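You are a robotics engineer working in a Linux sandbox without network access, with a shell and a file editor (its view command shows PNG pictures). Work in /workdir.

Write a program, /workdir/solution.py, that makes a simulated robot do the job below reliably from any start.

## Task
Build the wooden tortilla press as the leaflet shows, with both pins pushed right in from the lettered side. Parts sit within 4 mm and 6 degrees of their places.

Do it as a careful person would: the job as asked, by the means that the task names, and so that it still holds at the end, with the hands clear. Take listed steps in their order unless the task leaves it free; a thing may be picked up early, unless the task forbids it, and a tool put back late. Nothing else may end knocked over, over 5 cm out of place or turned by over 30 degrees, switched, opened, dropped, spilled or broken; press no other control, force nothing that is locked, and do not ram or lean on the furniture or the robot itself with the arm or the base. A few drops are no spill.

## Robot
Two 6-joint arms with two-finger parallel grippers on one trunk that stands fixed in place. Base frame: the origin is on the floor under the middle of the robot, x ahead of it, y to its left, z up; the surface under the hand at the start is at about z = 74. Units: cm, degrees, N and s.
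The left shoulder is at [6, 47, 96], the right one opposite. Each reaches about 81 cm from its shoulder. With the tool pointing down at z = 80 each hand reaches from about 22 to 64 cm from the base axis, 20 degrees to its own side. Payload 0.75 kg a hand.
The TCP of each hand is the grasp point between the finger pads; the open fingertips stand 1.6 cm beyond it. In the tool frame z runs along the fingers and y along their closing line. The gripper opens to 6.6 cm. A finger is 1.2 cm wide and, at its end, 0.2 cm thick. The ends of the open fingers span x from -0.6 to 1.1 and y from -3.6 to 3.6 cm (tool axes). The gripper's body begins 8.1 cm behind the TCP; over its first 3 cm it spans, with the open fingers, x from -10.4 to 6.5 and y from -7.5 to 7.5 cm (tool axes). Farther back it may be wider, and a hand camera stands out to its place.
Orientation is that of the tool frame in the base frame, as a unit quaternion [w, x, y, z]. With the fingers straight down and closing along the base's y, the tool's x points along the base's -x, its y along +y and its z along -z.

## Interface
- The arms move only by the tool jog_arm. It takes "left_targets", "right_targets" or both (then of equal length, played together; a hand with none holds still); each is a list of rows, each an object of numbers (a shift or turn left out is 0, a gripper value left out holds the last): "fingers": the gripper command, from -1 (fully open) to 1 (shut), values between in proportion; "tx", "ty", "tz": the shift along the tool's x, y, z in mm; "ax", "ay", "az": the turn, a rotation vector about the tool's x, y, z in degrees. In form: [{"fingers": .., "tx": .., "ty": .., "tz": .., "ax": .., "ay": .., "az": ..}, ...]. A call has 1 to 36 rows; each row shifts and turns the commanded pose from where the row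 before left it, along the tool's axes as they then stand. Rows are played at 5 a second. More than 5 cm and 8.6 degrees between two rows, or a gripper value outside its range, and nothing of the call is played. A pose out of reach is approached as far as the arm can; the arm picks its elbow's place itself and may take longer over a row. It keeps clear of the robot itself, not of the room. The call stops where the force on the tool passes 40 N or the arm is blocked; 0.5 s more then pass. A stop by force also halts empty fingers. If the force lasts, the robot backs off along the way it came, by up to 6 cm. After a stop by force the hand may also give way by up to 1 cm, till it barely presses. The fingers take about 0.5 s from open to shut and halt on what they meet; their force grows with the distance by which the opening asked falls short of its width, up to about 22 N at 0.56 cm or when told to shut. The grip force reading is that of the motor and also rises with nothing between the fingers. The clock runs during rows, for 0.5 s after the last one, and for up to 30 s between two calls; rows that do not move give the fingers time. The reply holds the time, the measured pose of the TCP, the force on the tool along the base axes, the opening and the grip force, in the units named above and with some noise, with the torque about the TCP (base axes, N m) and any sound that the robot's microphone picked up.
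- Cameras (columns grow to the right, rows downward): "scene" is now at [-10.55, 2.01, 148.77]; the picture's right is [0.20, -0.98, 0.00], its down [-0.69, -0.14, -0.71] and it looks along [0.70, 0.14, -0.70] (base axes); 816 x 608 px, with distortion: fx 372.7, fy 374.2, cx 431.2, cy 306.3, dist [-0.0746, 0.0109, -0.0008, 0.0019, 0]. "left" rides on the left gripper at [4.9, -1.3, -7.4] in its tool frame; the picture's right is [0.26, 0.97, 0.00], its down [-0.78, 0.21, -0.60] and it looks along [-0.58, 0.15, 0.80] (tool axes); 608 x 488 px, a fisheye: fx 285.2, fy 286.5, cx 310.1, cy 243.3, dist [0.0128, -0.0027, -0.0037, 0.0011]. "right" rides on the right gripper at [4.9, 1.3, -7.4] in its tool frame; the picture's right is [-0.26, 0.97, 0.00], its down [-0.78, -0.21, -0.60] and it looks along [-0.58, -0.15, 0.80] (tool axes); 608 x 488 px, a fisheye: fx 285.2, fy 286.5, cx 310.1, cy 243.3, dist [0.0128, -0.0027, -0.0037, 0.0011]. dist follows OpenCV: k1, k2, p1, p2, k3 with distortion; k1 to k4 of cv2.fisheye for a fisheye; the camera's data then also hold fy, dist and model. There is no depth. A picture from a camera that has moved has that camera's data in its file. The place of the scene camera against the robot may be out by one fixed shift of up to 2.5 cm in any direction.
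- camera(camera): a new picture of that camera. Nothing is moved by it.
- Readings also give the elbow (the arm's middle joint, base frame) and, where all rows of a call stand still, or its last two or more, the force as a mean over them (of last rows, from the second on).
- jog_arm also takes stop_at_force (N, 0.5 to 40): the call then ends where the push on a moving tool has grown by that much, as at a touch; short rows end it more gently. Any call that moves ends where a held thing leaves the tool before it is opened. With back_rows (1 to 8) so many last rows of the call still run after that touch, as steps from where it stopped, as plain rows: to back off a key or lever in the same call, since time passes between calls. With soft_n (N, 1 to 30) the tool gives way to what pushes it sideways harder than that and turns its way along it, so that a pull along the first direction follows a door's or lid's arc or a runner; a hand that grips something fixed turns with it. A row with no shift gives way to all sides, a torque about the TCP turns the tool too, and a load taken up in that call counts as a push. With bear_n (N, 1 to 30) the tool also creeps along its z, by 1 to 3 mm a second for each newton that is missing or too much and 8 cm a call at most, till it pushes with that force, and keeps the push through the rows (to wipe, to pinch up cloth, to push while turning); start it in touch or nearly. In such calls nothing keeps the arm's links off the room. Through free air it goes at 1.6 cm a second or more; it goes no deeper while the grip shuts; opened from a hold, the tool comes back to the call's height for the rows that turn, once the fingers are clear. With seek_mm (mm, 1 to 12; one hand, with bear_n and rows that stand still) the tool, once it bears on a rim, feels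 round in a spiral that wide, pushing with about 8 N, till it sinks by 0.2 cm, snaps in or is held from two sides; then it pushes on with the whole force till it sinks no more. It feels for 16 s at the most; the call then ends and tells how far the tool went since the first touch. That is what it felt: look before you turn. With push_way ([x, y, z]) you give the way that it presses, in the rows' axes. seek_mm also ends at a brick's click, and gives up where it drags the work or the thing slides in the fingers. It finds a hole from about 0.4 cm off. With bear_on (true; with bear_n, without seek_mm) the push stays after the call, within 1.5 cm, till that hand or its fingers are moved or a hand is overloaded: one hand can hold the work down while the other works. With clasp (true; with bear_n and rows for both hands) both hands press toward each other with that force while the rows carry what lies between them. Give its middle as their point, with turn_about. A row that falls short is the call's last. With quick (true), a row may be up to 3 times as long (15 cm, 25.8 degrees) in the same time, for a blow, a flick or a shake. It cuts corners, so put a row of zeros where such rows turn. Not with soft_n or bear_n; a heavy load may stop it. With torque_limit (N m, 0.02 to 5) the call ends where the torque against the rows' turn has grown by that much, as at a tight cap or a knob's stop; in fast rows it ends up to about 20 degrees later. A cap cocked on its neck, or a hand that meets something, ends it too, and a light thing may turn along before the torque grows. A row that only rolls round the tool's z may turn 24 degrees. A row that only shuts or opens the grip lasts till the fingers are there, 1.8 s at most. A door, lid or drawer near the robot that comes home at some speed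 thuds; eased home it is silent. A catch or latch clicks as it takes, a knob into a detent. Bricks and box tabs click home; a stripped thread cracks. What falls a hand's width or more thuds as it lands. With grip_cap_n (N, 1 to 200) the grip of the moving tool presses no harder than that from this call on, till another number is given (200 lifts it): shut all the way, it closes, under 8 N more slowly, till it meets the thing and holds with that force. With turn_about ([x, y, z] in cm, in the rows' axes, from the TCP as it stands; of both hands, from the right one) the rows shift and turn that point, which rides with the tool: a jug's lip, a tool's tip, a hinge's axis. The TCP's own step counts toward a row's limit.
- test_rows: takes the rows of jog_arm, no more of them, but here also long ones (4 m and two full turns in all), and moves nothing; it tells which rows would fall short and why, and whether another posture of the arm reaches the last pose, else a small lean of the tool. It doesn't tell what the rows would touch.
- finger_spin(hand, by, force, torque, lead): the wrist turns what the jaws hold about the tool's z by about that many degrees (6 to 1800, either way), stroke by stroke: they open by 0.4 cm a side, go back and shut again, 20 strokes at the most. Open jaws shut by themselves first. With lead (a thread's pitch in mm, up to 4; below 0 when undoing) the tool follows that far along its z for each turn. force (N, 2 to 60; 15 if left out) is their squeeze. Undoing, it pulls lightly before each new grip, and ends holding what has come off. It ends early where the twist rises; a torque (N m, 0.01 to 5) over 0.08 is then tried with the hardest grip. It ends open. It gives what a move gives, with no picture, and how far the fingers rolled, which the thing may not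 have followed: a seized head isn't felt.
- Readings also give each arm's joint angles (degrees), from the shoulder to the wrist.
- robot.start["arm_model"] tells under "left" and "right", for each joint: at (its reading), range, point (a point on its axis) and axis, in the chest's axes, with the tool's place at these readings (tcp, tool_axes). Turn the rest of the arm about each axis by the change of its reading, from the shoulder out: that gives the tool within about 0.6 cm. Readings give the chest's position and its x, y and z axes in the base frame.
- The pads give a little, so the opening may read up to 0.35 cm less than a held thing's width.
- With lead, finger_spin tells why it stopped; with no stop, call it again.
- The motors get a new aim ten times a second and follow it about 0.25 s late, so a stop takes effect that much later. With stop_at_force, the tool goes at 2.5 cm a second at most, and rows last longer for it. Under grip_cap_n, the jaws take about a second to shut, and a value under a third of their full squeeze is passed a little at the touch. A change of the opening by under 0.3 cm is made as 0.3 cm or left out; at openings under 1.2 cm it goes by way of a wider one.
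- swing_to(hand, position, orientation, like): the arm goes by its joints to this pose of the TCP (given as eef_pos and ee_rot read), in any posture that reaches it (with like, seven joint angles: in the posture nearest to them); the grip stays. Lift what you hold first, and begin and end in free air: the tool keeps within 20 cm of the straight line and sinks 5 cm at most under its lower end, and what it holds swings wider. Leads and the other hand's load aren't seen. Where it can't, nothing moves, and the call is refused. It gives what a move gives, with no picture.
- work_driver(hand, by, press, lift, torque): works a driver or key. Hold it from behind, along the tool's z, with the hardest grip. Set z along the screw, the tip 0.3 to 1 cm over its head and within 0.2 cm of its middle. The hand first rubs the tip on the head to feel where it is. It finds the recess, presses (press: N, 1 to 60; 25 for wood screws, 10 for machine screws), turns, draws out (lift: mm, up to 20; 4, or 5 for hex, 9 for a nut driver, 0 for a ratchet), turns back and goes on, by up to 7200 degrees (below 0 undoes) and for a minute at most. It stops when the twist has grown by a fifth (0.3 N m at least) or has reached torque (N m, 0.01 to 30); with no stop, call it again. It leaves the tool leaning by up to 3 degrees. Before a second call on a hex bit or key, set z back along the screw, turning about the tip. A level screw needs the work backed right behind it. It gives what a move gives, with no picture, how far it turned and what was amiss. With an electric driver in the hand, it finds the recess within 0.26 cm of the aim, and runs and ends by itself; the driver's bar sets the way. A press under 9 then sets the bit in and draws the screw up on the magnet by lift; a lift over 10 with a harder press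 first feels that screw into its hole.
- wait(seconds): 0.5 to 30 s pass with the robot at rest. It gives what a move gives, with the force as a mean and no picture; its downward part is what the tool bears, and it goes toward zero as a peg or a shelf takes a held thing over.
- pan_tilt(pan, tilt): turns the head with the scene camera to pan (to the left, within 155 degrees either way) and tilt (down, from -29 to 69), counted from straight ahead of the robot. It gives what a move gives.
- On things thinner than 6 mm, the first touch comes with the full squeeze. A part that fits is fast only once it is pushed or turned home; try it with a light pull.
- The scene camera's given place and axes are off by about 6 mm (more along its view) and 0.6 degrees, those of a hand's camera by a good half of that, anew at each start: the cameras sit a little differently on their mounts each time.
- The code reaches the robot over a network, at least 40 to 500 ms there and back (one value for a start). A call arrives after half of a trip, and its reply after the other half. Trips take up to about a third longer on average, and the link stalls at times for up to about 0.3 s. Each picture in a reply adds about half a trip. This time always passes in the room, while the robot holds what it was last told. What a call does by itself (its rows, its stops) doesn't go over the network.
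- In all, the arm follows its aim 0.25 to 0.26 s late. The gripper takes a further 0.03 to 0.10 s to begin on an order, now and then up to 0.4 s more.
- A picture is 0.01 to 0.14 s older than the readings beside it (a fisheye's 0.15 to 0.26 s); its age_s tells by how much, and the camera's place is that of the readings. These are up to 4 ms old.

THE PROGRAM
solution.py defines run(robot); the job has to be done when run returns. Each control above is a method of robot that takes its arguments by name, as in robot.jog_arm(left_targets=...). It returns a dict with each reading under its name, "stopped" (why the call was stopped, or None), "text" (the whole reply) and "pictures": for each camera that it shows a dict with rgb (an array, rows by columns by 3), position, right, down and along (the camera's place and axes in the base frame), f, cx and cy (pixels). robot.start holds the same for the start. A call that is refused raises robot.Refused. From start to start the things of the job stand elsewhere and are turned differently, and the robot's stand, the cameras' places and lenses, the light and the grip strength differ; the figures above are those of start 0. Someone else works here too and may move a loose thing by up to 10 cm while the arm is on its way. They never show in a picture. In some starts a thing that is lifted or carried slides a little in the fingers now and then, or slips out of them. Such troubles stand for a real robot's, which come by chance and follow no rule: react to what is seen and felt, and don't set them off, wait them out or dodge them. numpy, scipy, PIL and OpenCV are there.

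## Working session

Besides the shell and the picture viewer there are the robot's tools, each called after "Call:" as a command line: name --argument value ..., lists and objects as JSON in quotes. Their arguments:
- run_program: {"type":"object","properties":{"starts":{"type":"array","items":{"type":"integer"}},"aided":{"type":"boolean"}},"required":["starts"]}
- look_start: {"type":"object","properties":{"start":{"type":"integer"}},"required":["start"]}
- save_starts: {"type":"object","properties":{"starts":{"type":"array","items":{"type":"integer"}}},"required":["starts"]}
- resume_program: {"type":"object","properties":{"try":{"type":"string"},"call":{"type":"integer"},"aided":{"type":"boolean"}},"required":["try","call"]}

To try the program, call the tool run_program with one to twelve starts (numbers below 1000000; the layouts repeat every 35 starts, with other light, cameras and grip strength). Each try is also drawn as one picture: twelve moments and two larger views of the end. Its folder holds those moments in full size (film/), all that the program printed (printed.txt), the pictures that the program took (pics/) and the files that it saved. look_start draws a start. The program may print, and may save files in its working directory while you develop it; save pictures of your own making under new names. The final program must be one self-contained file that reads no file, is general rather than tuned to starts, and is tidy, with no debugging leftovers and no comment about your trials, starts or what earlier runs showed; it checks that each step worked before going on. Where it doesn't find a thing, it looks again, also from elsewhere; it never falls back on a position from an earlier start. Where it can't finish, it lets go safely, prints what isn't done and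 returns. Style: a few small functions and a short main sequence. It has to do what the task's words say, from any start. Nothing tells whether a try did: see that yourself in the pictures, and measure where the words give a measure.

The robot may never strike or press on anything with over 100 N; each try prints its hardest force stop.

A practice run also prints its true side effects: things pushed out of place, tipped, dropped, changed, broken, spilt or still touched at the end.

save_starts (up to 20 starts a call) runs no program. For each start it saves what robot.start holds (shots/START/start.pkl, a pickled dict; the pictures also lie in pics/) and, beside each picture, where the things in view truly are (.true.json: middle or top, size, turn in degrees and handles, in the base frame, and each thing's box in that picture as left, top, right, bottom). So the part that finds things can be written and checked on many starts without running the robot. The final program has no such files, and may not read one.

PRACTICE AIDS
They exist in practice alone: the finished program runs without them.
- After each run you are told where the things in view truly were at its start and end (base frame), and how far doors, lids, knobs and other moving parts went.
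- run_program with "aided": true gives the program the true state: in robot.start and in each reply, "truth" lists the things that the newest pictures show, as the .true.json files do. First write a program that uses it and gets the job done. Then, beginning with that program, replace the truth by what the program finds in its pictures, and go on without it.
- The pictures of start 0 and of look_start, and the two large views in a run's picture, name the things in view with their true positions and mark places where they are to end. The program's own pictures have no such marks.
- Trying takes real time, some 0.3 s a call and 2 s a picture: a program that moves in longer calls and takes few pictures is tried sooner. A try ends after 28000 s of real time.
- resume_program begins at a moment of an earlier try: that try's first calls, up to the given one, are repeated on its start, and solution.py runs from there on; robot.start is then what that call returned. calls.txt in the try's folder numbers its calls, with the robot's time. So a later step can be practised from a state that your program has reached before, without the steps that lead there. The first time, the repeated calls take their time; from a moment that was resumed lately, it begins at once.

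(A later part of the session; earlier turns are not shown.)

```bash
cd /workdir && cat src/e_survey.py src/f_plan.py
```

```text
# ---------------------------------------------------------------- the table as a whole

def pieces_of(things):
    return [piece for thing in things for piece in thing.pieces()]


def find_table(picture):
    """The nearest and the farthest corner of the table top."""
    xs, ys = np.arange(20, 110), np.arange(-80, 85)
    points = put(inv(picture.pose), grid(xs, ys, [TABLE]))
    grey = sample(picture.tones["grey"], picture.pixels(points)) > 0.45
    grey = cv2.morphologyEx(np.uint8(grey & picture.shows(points)).reshape(len(xs), -1), cv2.MORPH_OPEN, np.ones((4, 4)))
    patches = cv2.connectedComponentsWithStats(grey)[2][1:]
    y, x, width, depth, _ = patches[patches[:, 4].argmax()]
    return np.array([[xs[x], ys[y]], [xs[x] + depth, ys[y] + width]])


class World:
    RANK = {"base": 3, "plate": 2, "lever": 2, "tall post": 1, "short post": 1}

    def __init__(self, robot):
        self.robot, self.belief, self.seats = robot, Belief(), make_seats()
        self.arms = [Arm(self, "left"), Arm(self, "right")]
        self.things = [Thing(self.belief, kind) for kind in (
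            "base", "leaflet", "pin rest", "plate", "lever", *["tall post", "short post", "pin"] * 2)]
        self.base, self.site, self.table, self.lettered, self.inspected = self.things[0], None, None, 0.0, False
        self.head = self.belief.block([1.5, 1.5, 1.5, 0.5, 0.5, 0.5])

    def look(self, pan):
        """A view from the scene camera."""
        self.robot.pan_tilt(pan=pan, tilt=42)
        picture = Picture(dbg.truth(self.robot.camera(camera="scene"))["pictures"]["scene"])
        self.belief.loosen(self.head, [0.1, 0.1, 0.1, 0.05, 0.05, 0.05])
        if self.table is None:
            self.table = find_table(picture)
        return View(self, picture, lambda x: pose(x[..., self.head][..., :3]) @ picture.pose
                    @ pose(turn=x[..., self.head][..., 3:]))

    def known(self):
        return [t for t in self.things if not t.lost and not getattr(t.carrier, "lost", False)]

    def loose(self, kind=None):
        """The parts of a kind that lie on the table; without a kind, all that may be cleared away."""
        return [t for t in self.known() if t.carrier is None and (t.kind == kind if kind else t.kind in self.RANK)]

    def seated(self):
        return [seat.part for seat in self.seats if seat.part]

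    def obstacles(self, thing):
        """What must not be moved to make way for a thing."""
        return [t for t in self.known() if t is not thing and t.carrier is None
                and self.RANK.get(t.kind, 9) >= self.RANK.get(thing.kind, 0)]

    def work_room(self):
        return [put(self.site, box(*sides, 0, 3).reshape(-1, 3)) for sides in ((-12, 12, -8.5, 8.5), (-17, 17, -5, 5))]

    def relief(self, margin, *without):
        return Relief(pieces_of(t for t in self.known() if t not in without), margin)

    def reliefs(self, *without):
        return [self.relief(margin, *without) for margin in (0.25, 1.5)]

    def fixed_reliefs(self):
        """The reliefs of the things that are never cleared away."""
        return self.reliefs(*self.loose(), *self.seated())


def candidates(view, thing, rest):
    """The spots at which a thing, lying in this way on the table or on the base, best matches its tone."""
    picture, shape, world, to_eye = view.picture, thing.shape, view.world, inv(view.eye())
    step, middle, found = {"pin": 0.5, "leaflet": 2}.get(thing.kind, 1), put(rest, [shape.middle])[0], []
    cells = grid(*(np.arange(*ends, step) for ends in world.table.T + [(2, 0), (4, -4)]), [0.0])
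    cells[:, 2] = Relief(pieces_of(t for t in world.known() if t is world.base), 0).height(cells) + middle[2]
    middles = put(to_eye, cells)
    ok = sample(cv2.blur(picture.tones[shape.tone], (5, 5)), picture.pixels(middles)) > 0.3
    ok[ok] = picture.shows(middles[ok], view.others(thing))
    for tile in np.unique(cells[ok] // 15, axis=0):
        here = ok & (cells // 15 == tile).all(1)
        band = 0.9 * step * picture.data["f"] / norm(middles[here][0])
        for yaw in range(-36, 37 if thing.kind == "leaflet" else 324, 12):
            poses = pose(cells[here], (0, 0, yaw)) @ pose(-middle) @ rest
            scores = picture.contrast(shape, to_eye @ poses, band=band)
            found.append((scores.max(), poses[scores.argmax()]))
    return [T for _, T in sorted(found, key=lambda f: -f[0])[:10]]


def match(view, thing, T, shape):
    """Draws a shape onto the picture from a thing's rough pose on the table: how well it then fits, and its pose."""
    to_eye, others, axes = inv(view.eye()), view.others(thing), np.kron(np.eye(2), T[:3, :3])
    prior = axes.T @ np.diag(np.square(lying(0.8, 8))) @ axes
    edges, error, _ = snap(view.picture, shape, to_eye @ T, prior, others, np.zeros(6), (2.5, 1.5, 1))
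    T = T @ pose6(error)
    tone = view.picture.contrast(shape, (to_eye @ T)[None], others, 2)[0]
    return (edges + tone) / 2, T


def mistaken(view, thing, T):
    """Whether a post of the other length fits better, with its foot or its top at the same spot of the picture."""
    if "post" not in thing.kind:
        return False
    rival = SHAPES["tall post" if thing.kind == "short post" else "short post"]
    top, rival_top = put(T, [(0, 0, thing.shape.top), (0, 0, rival.top)])
    ray = top - view.eye()[:3, 3]
    shift = top - rival_top + ray * (rival_top - top)[2] / ray[2]
    best = max(match(view, thing, U, rival)[0] for U in (T, pose(shift) @ T))
    dbg.log("      rival", thing.kind, best, "own", match(view, thing, T, thing.shape)[0])  #D
    return best > max(match(view, thing, T, thing.shape)[0] + 0.06, 0.6)


def find(view, thing, enough):
    """Searches the whole table for a thing; the base keeps its lettered side."""
    found = [(score - 0.05 * min(i, 1), T) for i, rest in enumerate(RESTS[thing.kind])
             for score, T in (match(view, thing, T, thing.shape) for T in candidates(view, thing, rest))]
    dbg.found(view, thing, found)  #D
    for score, T in sorted(found, key=lambda f: -f[0]):
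        if score > enough * (0.6 if thing.kind == "leaflet" else 1) and not mistaken(view, thing, T):
            turned = thing.kind == "base" and thing.anchor is not None and T[:3, 0] @ thing.pose()[:3, 0] < 0
            thing.settle(T @ about("z", 180 * turned), lying(5, 10))
            thing.lost = not view.measure(thing, enough=0.3, wide=False)
            return


def lettering(view):
    """How much more the base's -y side looks lettered than its +y side: the label is paler than the wood."""
    T, evidence = inv(view.eye()) @ view.world.base.pose(), 0
    for side in -1, 1:
        spots = grid(np.arange(-11, 11.1, 0.5), [8.52 * side], [0.8, 1.2, 1.6, 2.0])
        points = put(T, spots)
        shown = view.picture.shows(points, view.others(view.world.base))
        cream = sample(view.picture.cream, view.picture.pixels(points))
        label, ends = cream[shown & (abs(spots[:, 0]) < 6)], cream[shown & (abs(spots[:, 0]) > 7)]
        if len(label) > 30 and len(ends) > 20 and unit(-points.mean(0)) @ T[:3, 1] * side > 0.25:
            paler = np.percentile(label, 60) - np.percentile(ends, 60)
            dbg.log("  label", side, paler, unit(-points.mean(0)) @ T[:3, 1] * side)  #D
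            evidence -= side * np.clip(paler - 0.36, -0.3, 0.3)
    return evidence


# ---------------------------------------------------------------- choosing hands, grasps and places

def grasps(centres, yaws, leans=range(-50, 51, 5)):
    """Tool poses on a thing that put the pads at a centre: every centre with every yaw and lean."""
    centre, yaw, lean = grid(range(len(centres)), yaws, leans).T
    return pose(np.array(centres)[centre]) @ about("z", yaw) @ about("y", lean) @ DOWN @ pose((-0.4, 0, 0))


LIFTS = {
    "short post": grasps([(0, 0, 6.2)], [0, 90]),
    "tall post": grasps([(0, 0, 9.0)], [0, 90]),
    "plate": grasps([(-0.7, 0, 4.3)], [0, 180]),
    "lever": grasps([(1.9, 0, 2.0)], [0, 180]),
    "pin": grasps([(-1.4, 0, 0.7)], [0, 180]),
}
RAISES = {kind: np.vstack([about("z", side) @ grasps([(0.8, 0, SHAPES[kind].top - 1.5)], [yaw], [lean * sign])
                           for lean in (50, 40, 60, 75, 90, 105, 120) for side in (0, 90)
                           for yaw, sign in ((0, 1), (180, -1))]) for kind in ("short post", "tall post")}
POKES = {"short post": (0, 0, 2.3), "tall post": (0, 0, 2.3), "plate": (4, 0, 3.7), "lever": (-4.5, 0, 1.3),
         "pin": (-1, 0, 0)}
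DRAGS = {
    "base": grasps([(x, 0, 3.2) for x in (-10.6, 10.6)], [0, 180], range(-30, 31, 15)),
    "plate": grasps([(x, 0, 4.3) for x in (-7, -1, 4)], [0, 180], range(-40, 41, 20)),
    "lever": grasps([(x, 0, 2.0) for x in (-4, 3, 10)], [0, 180], range(-40, 41, 20)),
}
ALIKE = {"short post": about("z", [0, 180]), "tall post": about("z", [0, 180]), "plate": about("z", [0]),
         "lever": about("z", [0]), "pin": about("x", range(-45, 46, 15))}


def width_in(grasp, kind):
    """How wide a thing is between the fingers."""
    if kind.endswith("post"):
        return 2.2 if abs(grasp[1, 1]) > 0.7 else 3.2
    return 2.2 if kind == "pin" else 3.9


def crowding(poses, points, reliefs):
    """A cost for bringing points near to things, which is infinite where they touch."""
    return sum(np.where(relief.gap(poses, points) < 0.1, cost, 0) for relief, cost in zip(reliefs, (np.inf, 0.5)))


def effort(arm, tools, mass=0.0, reliefs=(), opening=OPEN):
    """The cost of having the tool at these poses; infinite where it can't be done."""
    slant = 1 + tools[..., 2, 2]
    cost = strain(arm.joints(tools), mass) + 3 * slant ** 2 + 0.5 * slant
    cost[np.isfinite(cost)] += crowding(tools[np.isfinite(cost)], hand_points(opening), reliefs)
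    return cost


class Seat:
    """A place in the press: the part's pose in the base's frame, the way out, and where it must meet an opening."""

    def __init__(self, name, kind, side, at, out, gates, meets, before):
        self.name, self.kind, self.side, self.at, self.gates = name, kind, side, at, gates
        self.meets, self.part, self.pushes_left = [before[i] for i in meets], None, 6 if kind == "pin" else 4
        self.out, self.outside = np.array(out, float), pose(np.multiply(out, gates[0] + 1.6))
        self.tools = at @ ALIKE[kind][:, None] @ LIFTS[kind]
        stand = on_table(50, 0, 0)
        relief = Relief([put(stand @ s.at, piece) for s in before for piece in SHAPES[s.kind].pieces], 0.25)
        clear = relief.gap(stand @ self.tools, hand_points(width_in(LIFTS[kind][0], kind) + 1)) > 0.1
        if "post" in kind:
            clear &= abs((put(self.tools, [(4.9, 0, -7.4)])[..., 0, :] - at[:3, 3]) @ self.out) > 3
        behind = {"plate": (1, 0, 0), "lever": (-1, 0, 0)}.get(kind, out)
        self.cost = np.where(clear, 1 - unit(np.cross(self.tools[..., :3, 1], (0, 0, -1))) @ behind, np.inf)

    def place_cost(self, arm, site, some=np.s_[:, :], reliefs=()):
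        """The cost of each way of putting the part in, with the base at the site."""
        return self.cost[some] + sum(effort(arm, site @ shift @ self.tools[some], MASS[self.kind], reliefs)
                                     for shift in (np.eye(4), self.outside))

    def offset(self, point):
        """How far a point of the part is from its place, in the base's axes."""
        return (put(inv(self.part.carrier.pose()) @ self.part.pose(), [point]) - put(self.at, [point]))[0]

    def fault(self):
        """How far the part is from its place, as a share of the 0.4 cm and 6 degrees that are allowed."""
        T = inv(self.part.carrier.pose()) @ self.part.pose()
        axes = abs((T[:3, :3] * self.at[:3, :3]).sum(0))[:1 if self.kind == "pin" else 3]
        return max(norm(self.offset(self.part.shape.middle)) / 0.4, np.degrees(np.arccos(min(*axes, 1))) / 6)

    def wants_push(self):
        """Whether a post or pin stands out, or a bar lies out of line; a small fault is not pursued for ever."""
        shift = self.offset(self.part.shape.middle)
        off = norm(shift[:2]) - 0.05 if self.kind in DRAGS else shift @ self.out + 0.08 * (self.kind == "pin")
        return off > 0.2 and (self.pushes_left > 0 or self.fault() > 2)

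    def run_in(self):
        """The room that the part needs on its way in, in the base's frame."""
        corners = put(self.at, SHAPES[self.kind].corners)
        return np.vstack([corners, put(self.outside, corners)])


def make_seats():
    """The leaflet's steps; the pins come from the lettered side, which is the base's -y."""
    posts = [(f"{kind} {n}", kind, -end, pose((9.8 * end, y, 1.2)), (end, 0, 0), [3.8], [])
             for kind, end in (("short post", -1), ("tall post", 1)) for n, y in ((1, 3.15), (2, -3.15))]
    pins = [(f"pin {n}", "pin", -1, pose((x, -4.25, z), (0, 0, 90)), (0, -1, 0), [9, 6.7], meets)
            for n, x, z, meets in ((1, -9.8, 6.5, [1, 4, 0]), (2, 9.8, 9.3, [3, 6, 2]))]
    plate = "plate", "plate", 1, pose((0, 0, 2.8)), (0, 0, 1), [8.5, 5.7, 3.5], [0, 1, 2, 3]
    lever = "lever", "lever", -1, pose((-1.55, 0, 8.0)), (0, 0, 1), [3.3], [2, 3]
    seats = []
    for step in *posts, plate, pins[0], lever, pins[1]:
        seats.append(Seat(*step, seats))
    return seats


def pick_cost(world, arm, thing, poses, holds):
    """The cost of lifting a thing at these poses, for each of its alike poses and each hold."""
    tools = poses[..., None, None, :, :] @ ALIKE[thing.kind][:, None] @ holds
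    opening, reliefs = width_in(LIFTS[thing.kind][-1], thing.kind) + 2, world.reliefs(thing)
    return sum(effort(arm, shift @ tools, MASS[thing.kind], reliefs, opening) for shift in pose([(0, 0, 0), (0, 0, 4)]))


def choose(world, thing, seat):
    """The cheapest way to bring a thing to a seat: cost, arm, grasp, and its pose in the seat."""
    ways, fixed = [], world.fixed_reliefs()
    for arm in world.arms:
        pick = pick_cost(world, arm, thing, thing.pose(), LIFTS[thing.kind])
        place = seat.place_cost(arm, world.base.pose(), reliefs=fixed)
        hold = (pick.min(0) + place.min(0)).argmin()
        grasp = ALIKE[thing.kind][pick[:, hold].argmin()] @ LIFTS[thing.kind][hold]
        goal = seat.tools[place[:, hold].argmin(), hold] @ inv(grasp)
        ways.append((pick[:, hold].min() + place[:, hold].min(), arm, grasp, goal))
    return min(ways, key=lambda way: way[0])


def readiness(world, thing, poses):
    """For each pose of a part, the cost of bringing it from there to its seat."""
    seat = next(s for s in world.seats if s.kind == thing.kind and s.part is None)
    costs = []
    for arm in world.arms:
        place = seat.place_cost(arm, world.site).min(0)
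        best = np.argsort(place)[:6]
        if np.isfinite(place[best[0]]):
            costs.append((pick_cost(world, arm, thing, poses, LIFTS[thing.kind][best]).min(1) + place[best]).min(1))
    return np.min(costs + [np.full(len(poses), np.inf)], 0)


def site_cost(world, poses):
    """For each pose of the base, the cost of the steps that remain."""
    seats, fixed = [seat for seat in world.seats if seat.part is None], world.fixed_reliefs()
    cost = np.max([crowding(poses, seat.run_in(), fixed) for seat in seats], 0)
    for seat in sorted(seats, key=lambda s: s.kind != "plate"):
        arm, ok = world.arms[seat.side < 0], np.isfinite(cost)
        usable = (seat.cost < 1.5) & (np.arange(seat.cost.shape[1]) % 21 % 2 == 0)
        ways = seat.place_cost(arm, poses[ok, None], usable, fixed[:seat.kind == "pin"])
        for pin in world.loose("pin")[:seat.kind == "pin"]:
            ways += pick_cost(world, arm, pin, pin.pose(), LIFTS["pin"]).min(0)[np.nonzero(usable)[1]].clip(0, 5)
        cost[ok] += ways.min(1, initial=np.inf) * (0.5 if "post" in seat.kind else 1)
    return cost


def footprint(thing):
    """Points a little above the table that cover what the thing stands on."""
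    low, high = thing.shape.corners.min(0), thing.shape.corners.max(0)
    return grid(*(np.linspace(a, b, int((b - a) / 2.5) + 2) for a, b in zip(low[:2], high[:2])), [0.5])


def spots_round(thing):
    """A grid of shifts and turns of a thing on the table, with its present pose in the middle."""
    T, shifts = thing.pose(), np.arange(-28, 29, 2)
    steps = grid(shifts, shifts, np.arange(-195, 196, 15))
    return on_table(*(steps + (T[0, 3], T[1, 3], heading(T))).T).reshape(29, 29, 27, 4, 4)


def covers(poses, points, pieces, margin):
    return Relief(pieces, margin).gap(poses, points) < 0


def stands_safely(world, thing, poses):
    """Whether a thing's middle part is well inside the table's edges."""
    points = put(poses, 0.4 * footprint(thing))[..., :2]
    return ((points > world.table[0] + 2.5) & (points < world.table[1] - 2.5)).all((-1, -2))


def rest_cost(world, thing, poses, keep_out):
    """The cost of leaving a thing at each of these poses."""
    points, hard = footprint(thing), pieces_of(world.obstacles(thing))
    ok = stands_safely(world, thing, poses) & ~covers(poses, points, hard, 1) & ~covers(poses, points, keep_out, 2)
    cost = np.full(ok.shape, np.inf)
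    cost[ok] = site_cost(world, poses[ok]) if thing is world.base else readiness(world, thing, poses[ok]).clip(0, 9)
    cost[ok] += 0.5 * covers(poses[ok], points, hard, 3)
    return cost + (0 if thing is world.base else covers(poses, points, world.work_room(), 3))


STEP_COST = 0.03 * norm(grid(*[[-1, 0, 1]] * 3) * (1, 1, 1.5), axis=1).reshape(3, 3, 3)


def spread(total, cost):
    """The least costs of reaching each node of a grid, from initial costs and the cost of passing a node."""
    for _ in range(80):
        before, total = total, np.minimum(total, grey_erosion(total, structure=-STEP_COST, mode="nearest") + cost)
        if (total == before).all():
            break
    return total


def trace_back(total, node):
    route, padded = [node], np.pad(total, 1, constant_values=np.inf)
    while total[node] > 0:
        near = padded[tuple(slice(i, i + 3) for i in node)] + np.where(STEP_COST > 0, STEP_COST, np.inf)
        node = tuple(np.add(node, np.unravel_index(near.argmin(), near.shape)) - 1)
        route.append(node)
    return route[::-1]


def passing_cost(world, thing, spots):
    """The cost of sliding a thing through each pose; lighter parts can be cleared away first."""
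    points, hard = footprint(thing), world.obstacles(thing)
    cost = np.where(stands_safely(world, thing, spots), 0.0, 3)
    cost += 4 * covers(spots, points, pieces_of(hard), 0.25) + 0.5 * covers(spots, points, pieces_of(hard), 1.5)
    for other in world.loose():
        if other is not thing and other not in hard:
            cost += (0.05 if "post" in other.kind else 0.25) * covers(spots, points, other.pieces(), 1.5)
    return cost


def plan_drag(world, thing, keep_out):
    """The next drag toward the best spot for a thing: arm, grasp and route. None if it lies well as it is."""
    spots, here = spots_round(thing), (14, 14, 13)
    rest, passing = rest_cost(world, thing, spots, keep_out), passing_cost(world, thing, spots)
    safe = np.maximum(rest, uniform_filter(np.minimum(rest, rest.min() + 2), 3))
    onward = np.minimum(safe, 0.7 + spread(safe, passing))
    if not np.isfinite(onward[here]):
        raise Trouble(f"there is no good place for the {thing.kind}")
    dbg.log("plan", thing.kind, "here", rest[here], "best", rest.min(), "onward", onward[here])  #D
    if rest[here] < onward[here] + 0.3:
        return None
    start, reliefs = np.full(rest.shape, np.inf), world.reliefs(thing)
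    start[here], best = 0, (np.inf, None, None, None)
    for arm in world.arms:
        first = effort(arm, thing.pose() @ DRAGS[thing.kind], 0, reliefs, 5.5)
        for i in np.argsort(first)[:min(6, np.isfinite(first).sum())]:
            holding = effort(arm, spots @ DRAGS[thing.kind][i], 0, [world.relief(0.5, *world.loose())], 4)
            total = spread(start, passing + 0.03 * holding)
            total_on = np.where(onward < onward[here] - 0.15, total + onward + 0.3 * first[i], np.inf)
            if total_on.min() < best[0]:
                end = np.unravel_index(total_on.argmin(), total.shape)
                best = total_on.min(), arm, DRAGS[thing.kind][i], np.array([spots[n] for n in trace_back(total, end)])
    if thing is world.base:
        world.site = spots[np.unravel_index((safe + spread(start, passing)).argmin(), rest.shape)]
    return best[1:]


def ways_to_lift(world, thing):
    """The handiest grasps on a small part, each with its cost and arm; a held part stays as it is held."""
    if thing.carrier:
        return [(0, thing.carrier, inv(thing.pose()) @ thing.carrier.pose())]
    holds, ways = (RAISES if thing.fallen() else LIFTS)[thing.kind], []
    every = (ALIKE[thing.kind][:, None] @ holds).reshape(-1, 4, 4)
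    for arm in world.arms:
        costs = pick_cost(world, arm, thing, thing.pose(), holds).ravel()
        ways += [(costs[i], arm, every[i]) for i in np.argsort(costs)[:14] if np.isfinite(costs[i])]
    return ways


def lying_cost(world, post, poses):
    """For each pose of a fallen post, the cost of standing it up from there later on."""
    picks = np.min([pick_cost(world, arm, post, poses, RAISES[post.kind][:4]) for arm in world.arms], (0, 2, 3))
    free = world.relief(3, post).gap(poses, grid([0], [0], np.linspace(0, post.shape.top, 5))) > 0
    return np.where(free & stands_safely(world, post, poses @ pose(post.shape.middle)), 13 + picks, np.inf)


def plan_hop(world, thing, keep_out=()):
    """The best way to lift a small part to another spot: cost, arm, grasp and that spot."""
    places = spots_round(thing)[::2, ::2, 1:-2:2].reshape(-1, 4, 4)
    spots = places @ RESTS[thing.kind][thing.kind == "pin"]
    rest = rest_cost(world, thing, spots, [*keep_out, *pieces_of(t for t in world.loose() if t is not thing)])
    if thing.fallen() and not thing.carrier:
        turned = places @ inv(flat(thing.pose())) @ thing.pose()
        spots, rest = np.vstack([spots, turned]), np.r_[rest, lying_cost(world, thing, turned)]
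    rest += 0.01 * norm(spots[:, :3, 3] - thing.pose()[:3, 3], axis=1)
    best, reliefs = (np.inf, None, None, None), world.reliefs(thing)
    for pick, arm, grasp in ways_to_lift(world, thing):
        cost = rest + 0.5 * pick + effort(arm, spots @ grasp, 0, reliefs, 4.5)
        if cost.min() < best[0]:
            best = cost.min(), arm, grasp, spots[cost.argmin()]
    return best


def vantage(arm, points, azimuth, busy=()):
    """A tool pose from which the camera sees these points, clear of the other hand at its busy poses."""
    turn, height, distance, aside = grid(np.arange(0, 360, 15), [20, 35, 50], [21, 26, 32], [20, 32]).T
    eyes = pose(points.mean(0)) @ about("z", turn + 180) @ about("y", height) @ pose(np.outer(distance, (-1, 0, 0)))
    tools = eyes @ about("y", aside - 90) @ DOWN @ pose(-arm.mount[:3, 3])
    joints, other = arm.joints(tools), arm.other()
    cost = strain(joints) + 1 - np.cos(np.radians(turn - azimuth)) + 0.05 * distance + 0.01 * abs(height - 35)
    cost[arm.world.relief(2).gap(tools, hand_points(OPEN)) < 2] = np.inf
    solids = [(t.shape, t.pose()) for t in arm.world.known()] + [s for T in busy for s in other.solids(T)]
    taken, best = other.outside(other.joints(np.array([other.pose(), *busy]))), np.flatnonzero(np.isfinite(cost))
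    for i in best:
        hidden = [shape.hides((inv(T) @ eyes[i])[:3, 3], put(inv(T), points)) for shape, T in solids]
        gap = clearance(arm.outside(joints[i]), taken)
        cost[i] += 4 * np.any(hidden, 0).mean() + (np.inf if gap < 3.5 else 0.1 * max(8 - gap, 0))
    for i in best[np.argsort(cost[best])]:
        if np.isfinite(cost[i]) and arm.route(tools[i])[1] > 3:
            return tools[i]
    return None


def fingertips(points, ways, leans, rolls=(0,), spins=(0,)):
    """Tool poses that put the ends of the shut fingers at these points, leaning along the ways and rolled about them."""
    lean, roll, spin = grid(leans, rolls, spins).T
    slants = about("x", roll) @ about("y", -lean) @ about("z", spin) @ DOWN @ pose((-0.4, 0, -1.58))
    return ((pose(points) @ about("z", bearing(ways)))[..., None, :, :] @ slants).reshape(-1, 4, 4)


def cheapest_shove(world, thing, strokes):
    """Of each arm's first and last tool poses for shoving a thing: the best arm, first and last, if any."""
    best, reliefs = (np.inf,), world.reliefs(thing)
    for arm, (first, last) in zip(world.arms, strokes):
        cost = effort(arm, first, 0, reliefs, 0) + effort(arm, last, 0, reliefs, 0)
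        if cost.min() < best[0]:
            best = cost.min(), arm, first[cost.argmin()], last[cost.argmin()]
    return best[1:]


def plan_rake(world, thing):
    """How to hook shut fingers over the far edge of a bar that is out of reach, and pull it nearer."""
    top, ends = (5.2, (-9, 4)) if thing.kind == "plate" else (2.4, (-11, 11))
    points = put(thing.pose(), grid(np.linspace(*ends, 12), [0], [top - 1.1]))
    across, strokes = thing.pose()[:3, 1], []
    for arm in world.arms:
        outward = unit((points - (6, 47 * arm.side, 0)) * (1, 1, 0))
        tips = points + 3.2 * np.sign(outward @ across)[:, None] * across
        strokes.append([fingertips(tips - pull * outward, outward, np.r_[25:50:5] - pull) for pull in (0, 7)])
    return cheapest_shove(world, thing, strokes)


def after_poke(seat):
    """The offset that is left after one push, which is kept short in case that the part jams."""
    offset = seat.offset(POKES[seat.kind])
    return offset * (norm(offset) > 3.8) / 2


def plan_poke(world, seat):
    """How to push a part toward home with shut fingers: a post or pin along its way in, a bar back into line."""
    point, base = np.array(POKES[seat.kind]), world.base.pose()
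    offset, way, beyond = seat.offset(point), -seat.out, 0.2 if seat.kind == "pin" else 0.5
    if seat.kind in DRAGS:
        axis = abs(seat.offset(seat.part.shape.middle)[:2]).argmax()
        way, beyond = -np.sign(offset[axis]) * np.eye(3)[axis], 0.05
    depth = 0.05 * seat.part.shape.inside(point - np.outer(np.arange(0, 20, 0.05), way @ seat.at[:3, :3])).sum()
    face = put(seat.at, [point])[0] - (depth + 0.4) * way
    ends = face + offset - 0.8 * way, face + after_poke(seat) + beyond * way
    leans = [12, 20, 30, 40]["post" in seat.kind:]
    stroke = [base @ fingertips(end, way, leans, [-25, 0, 25], [0, 180]) for end in ends]
    return cheapest_shove(world, seat.part, [stroke] * 2)
```

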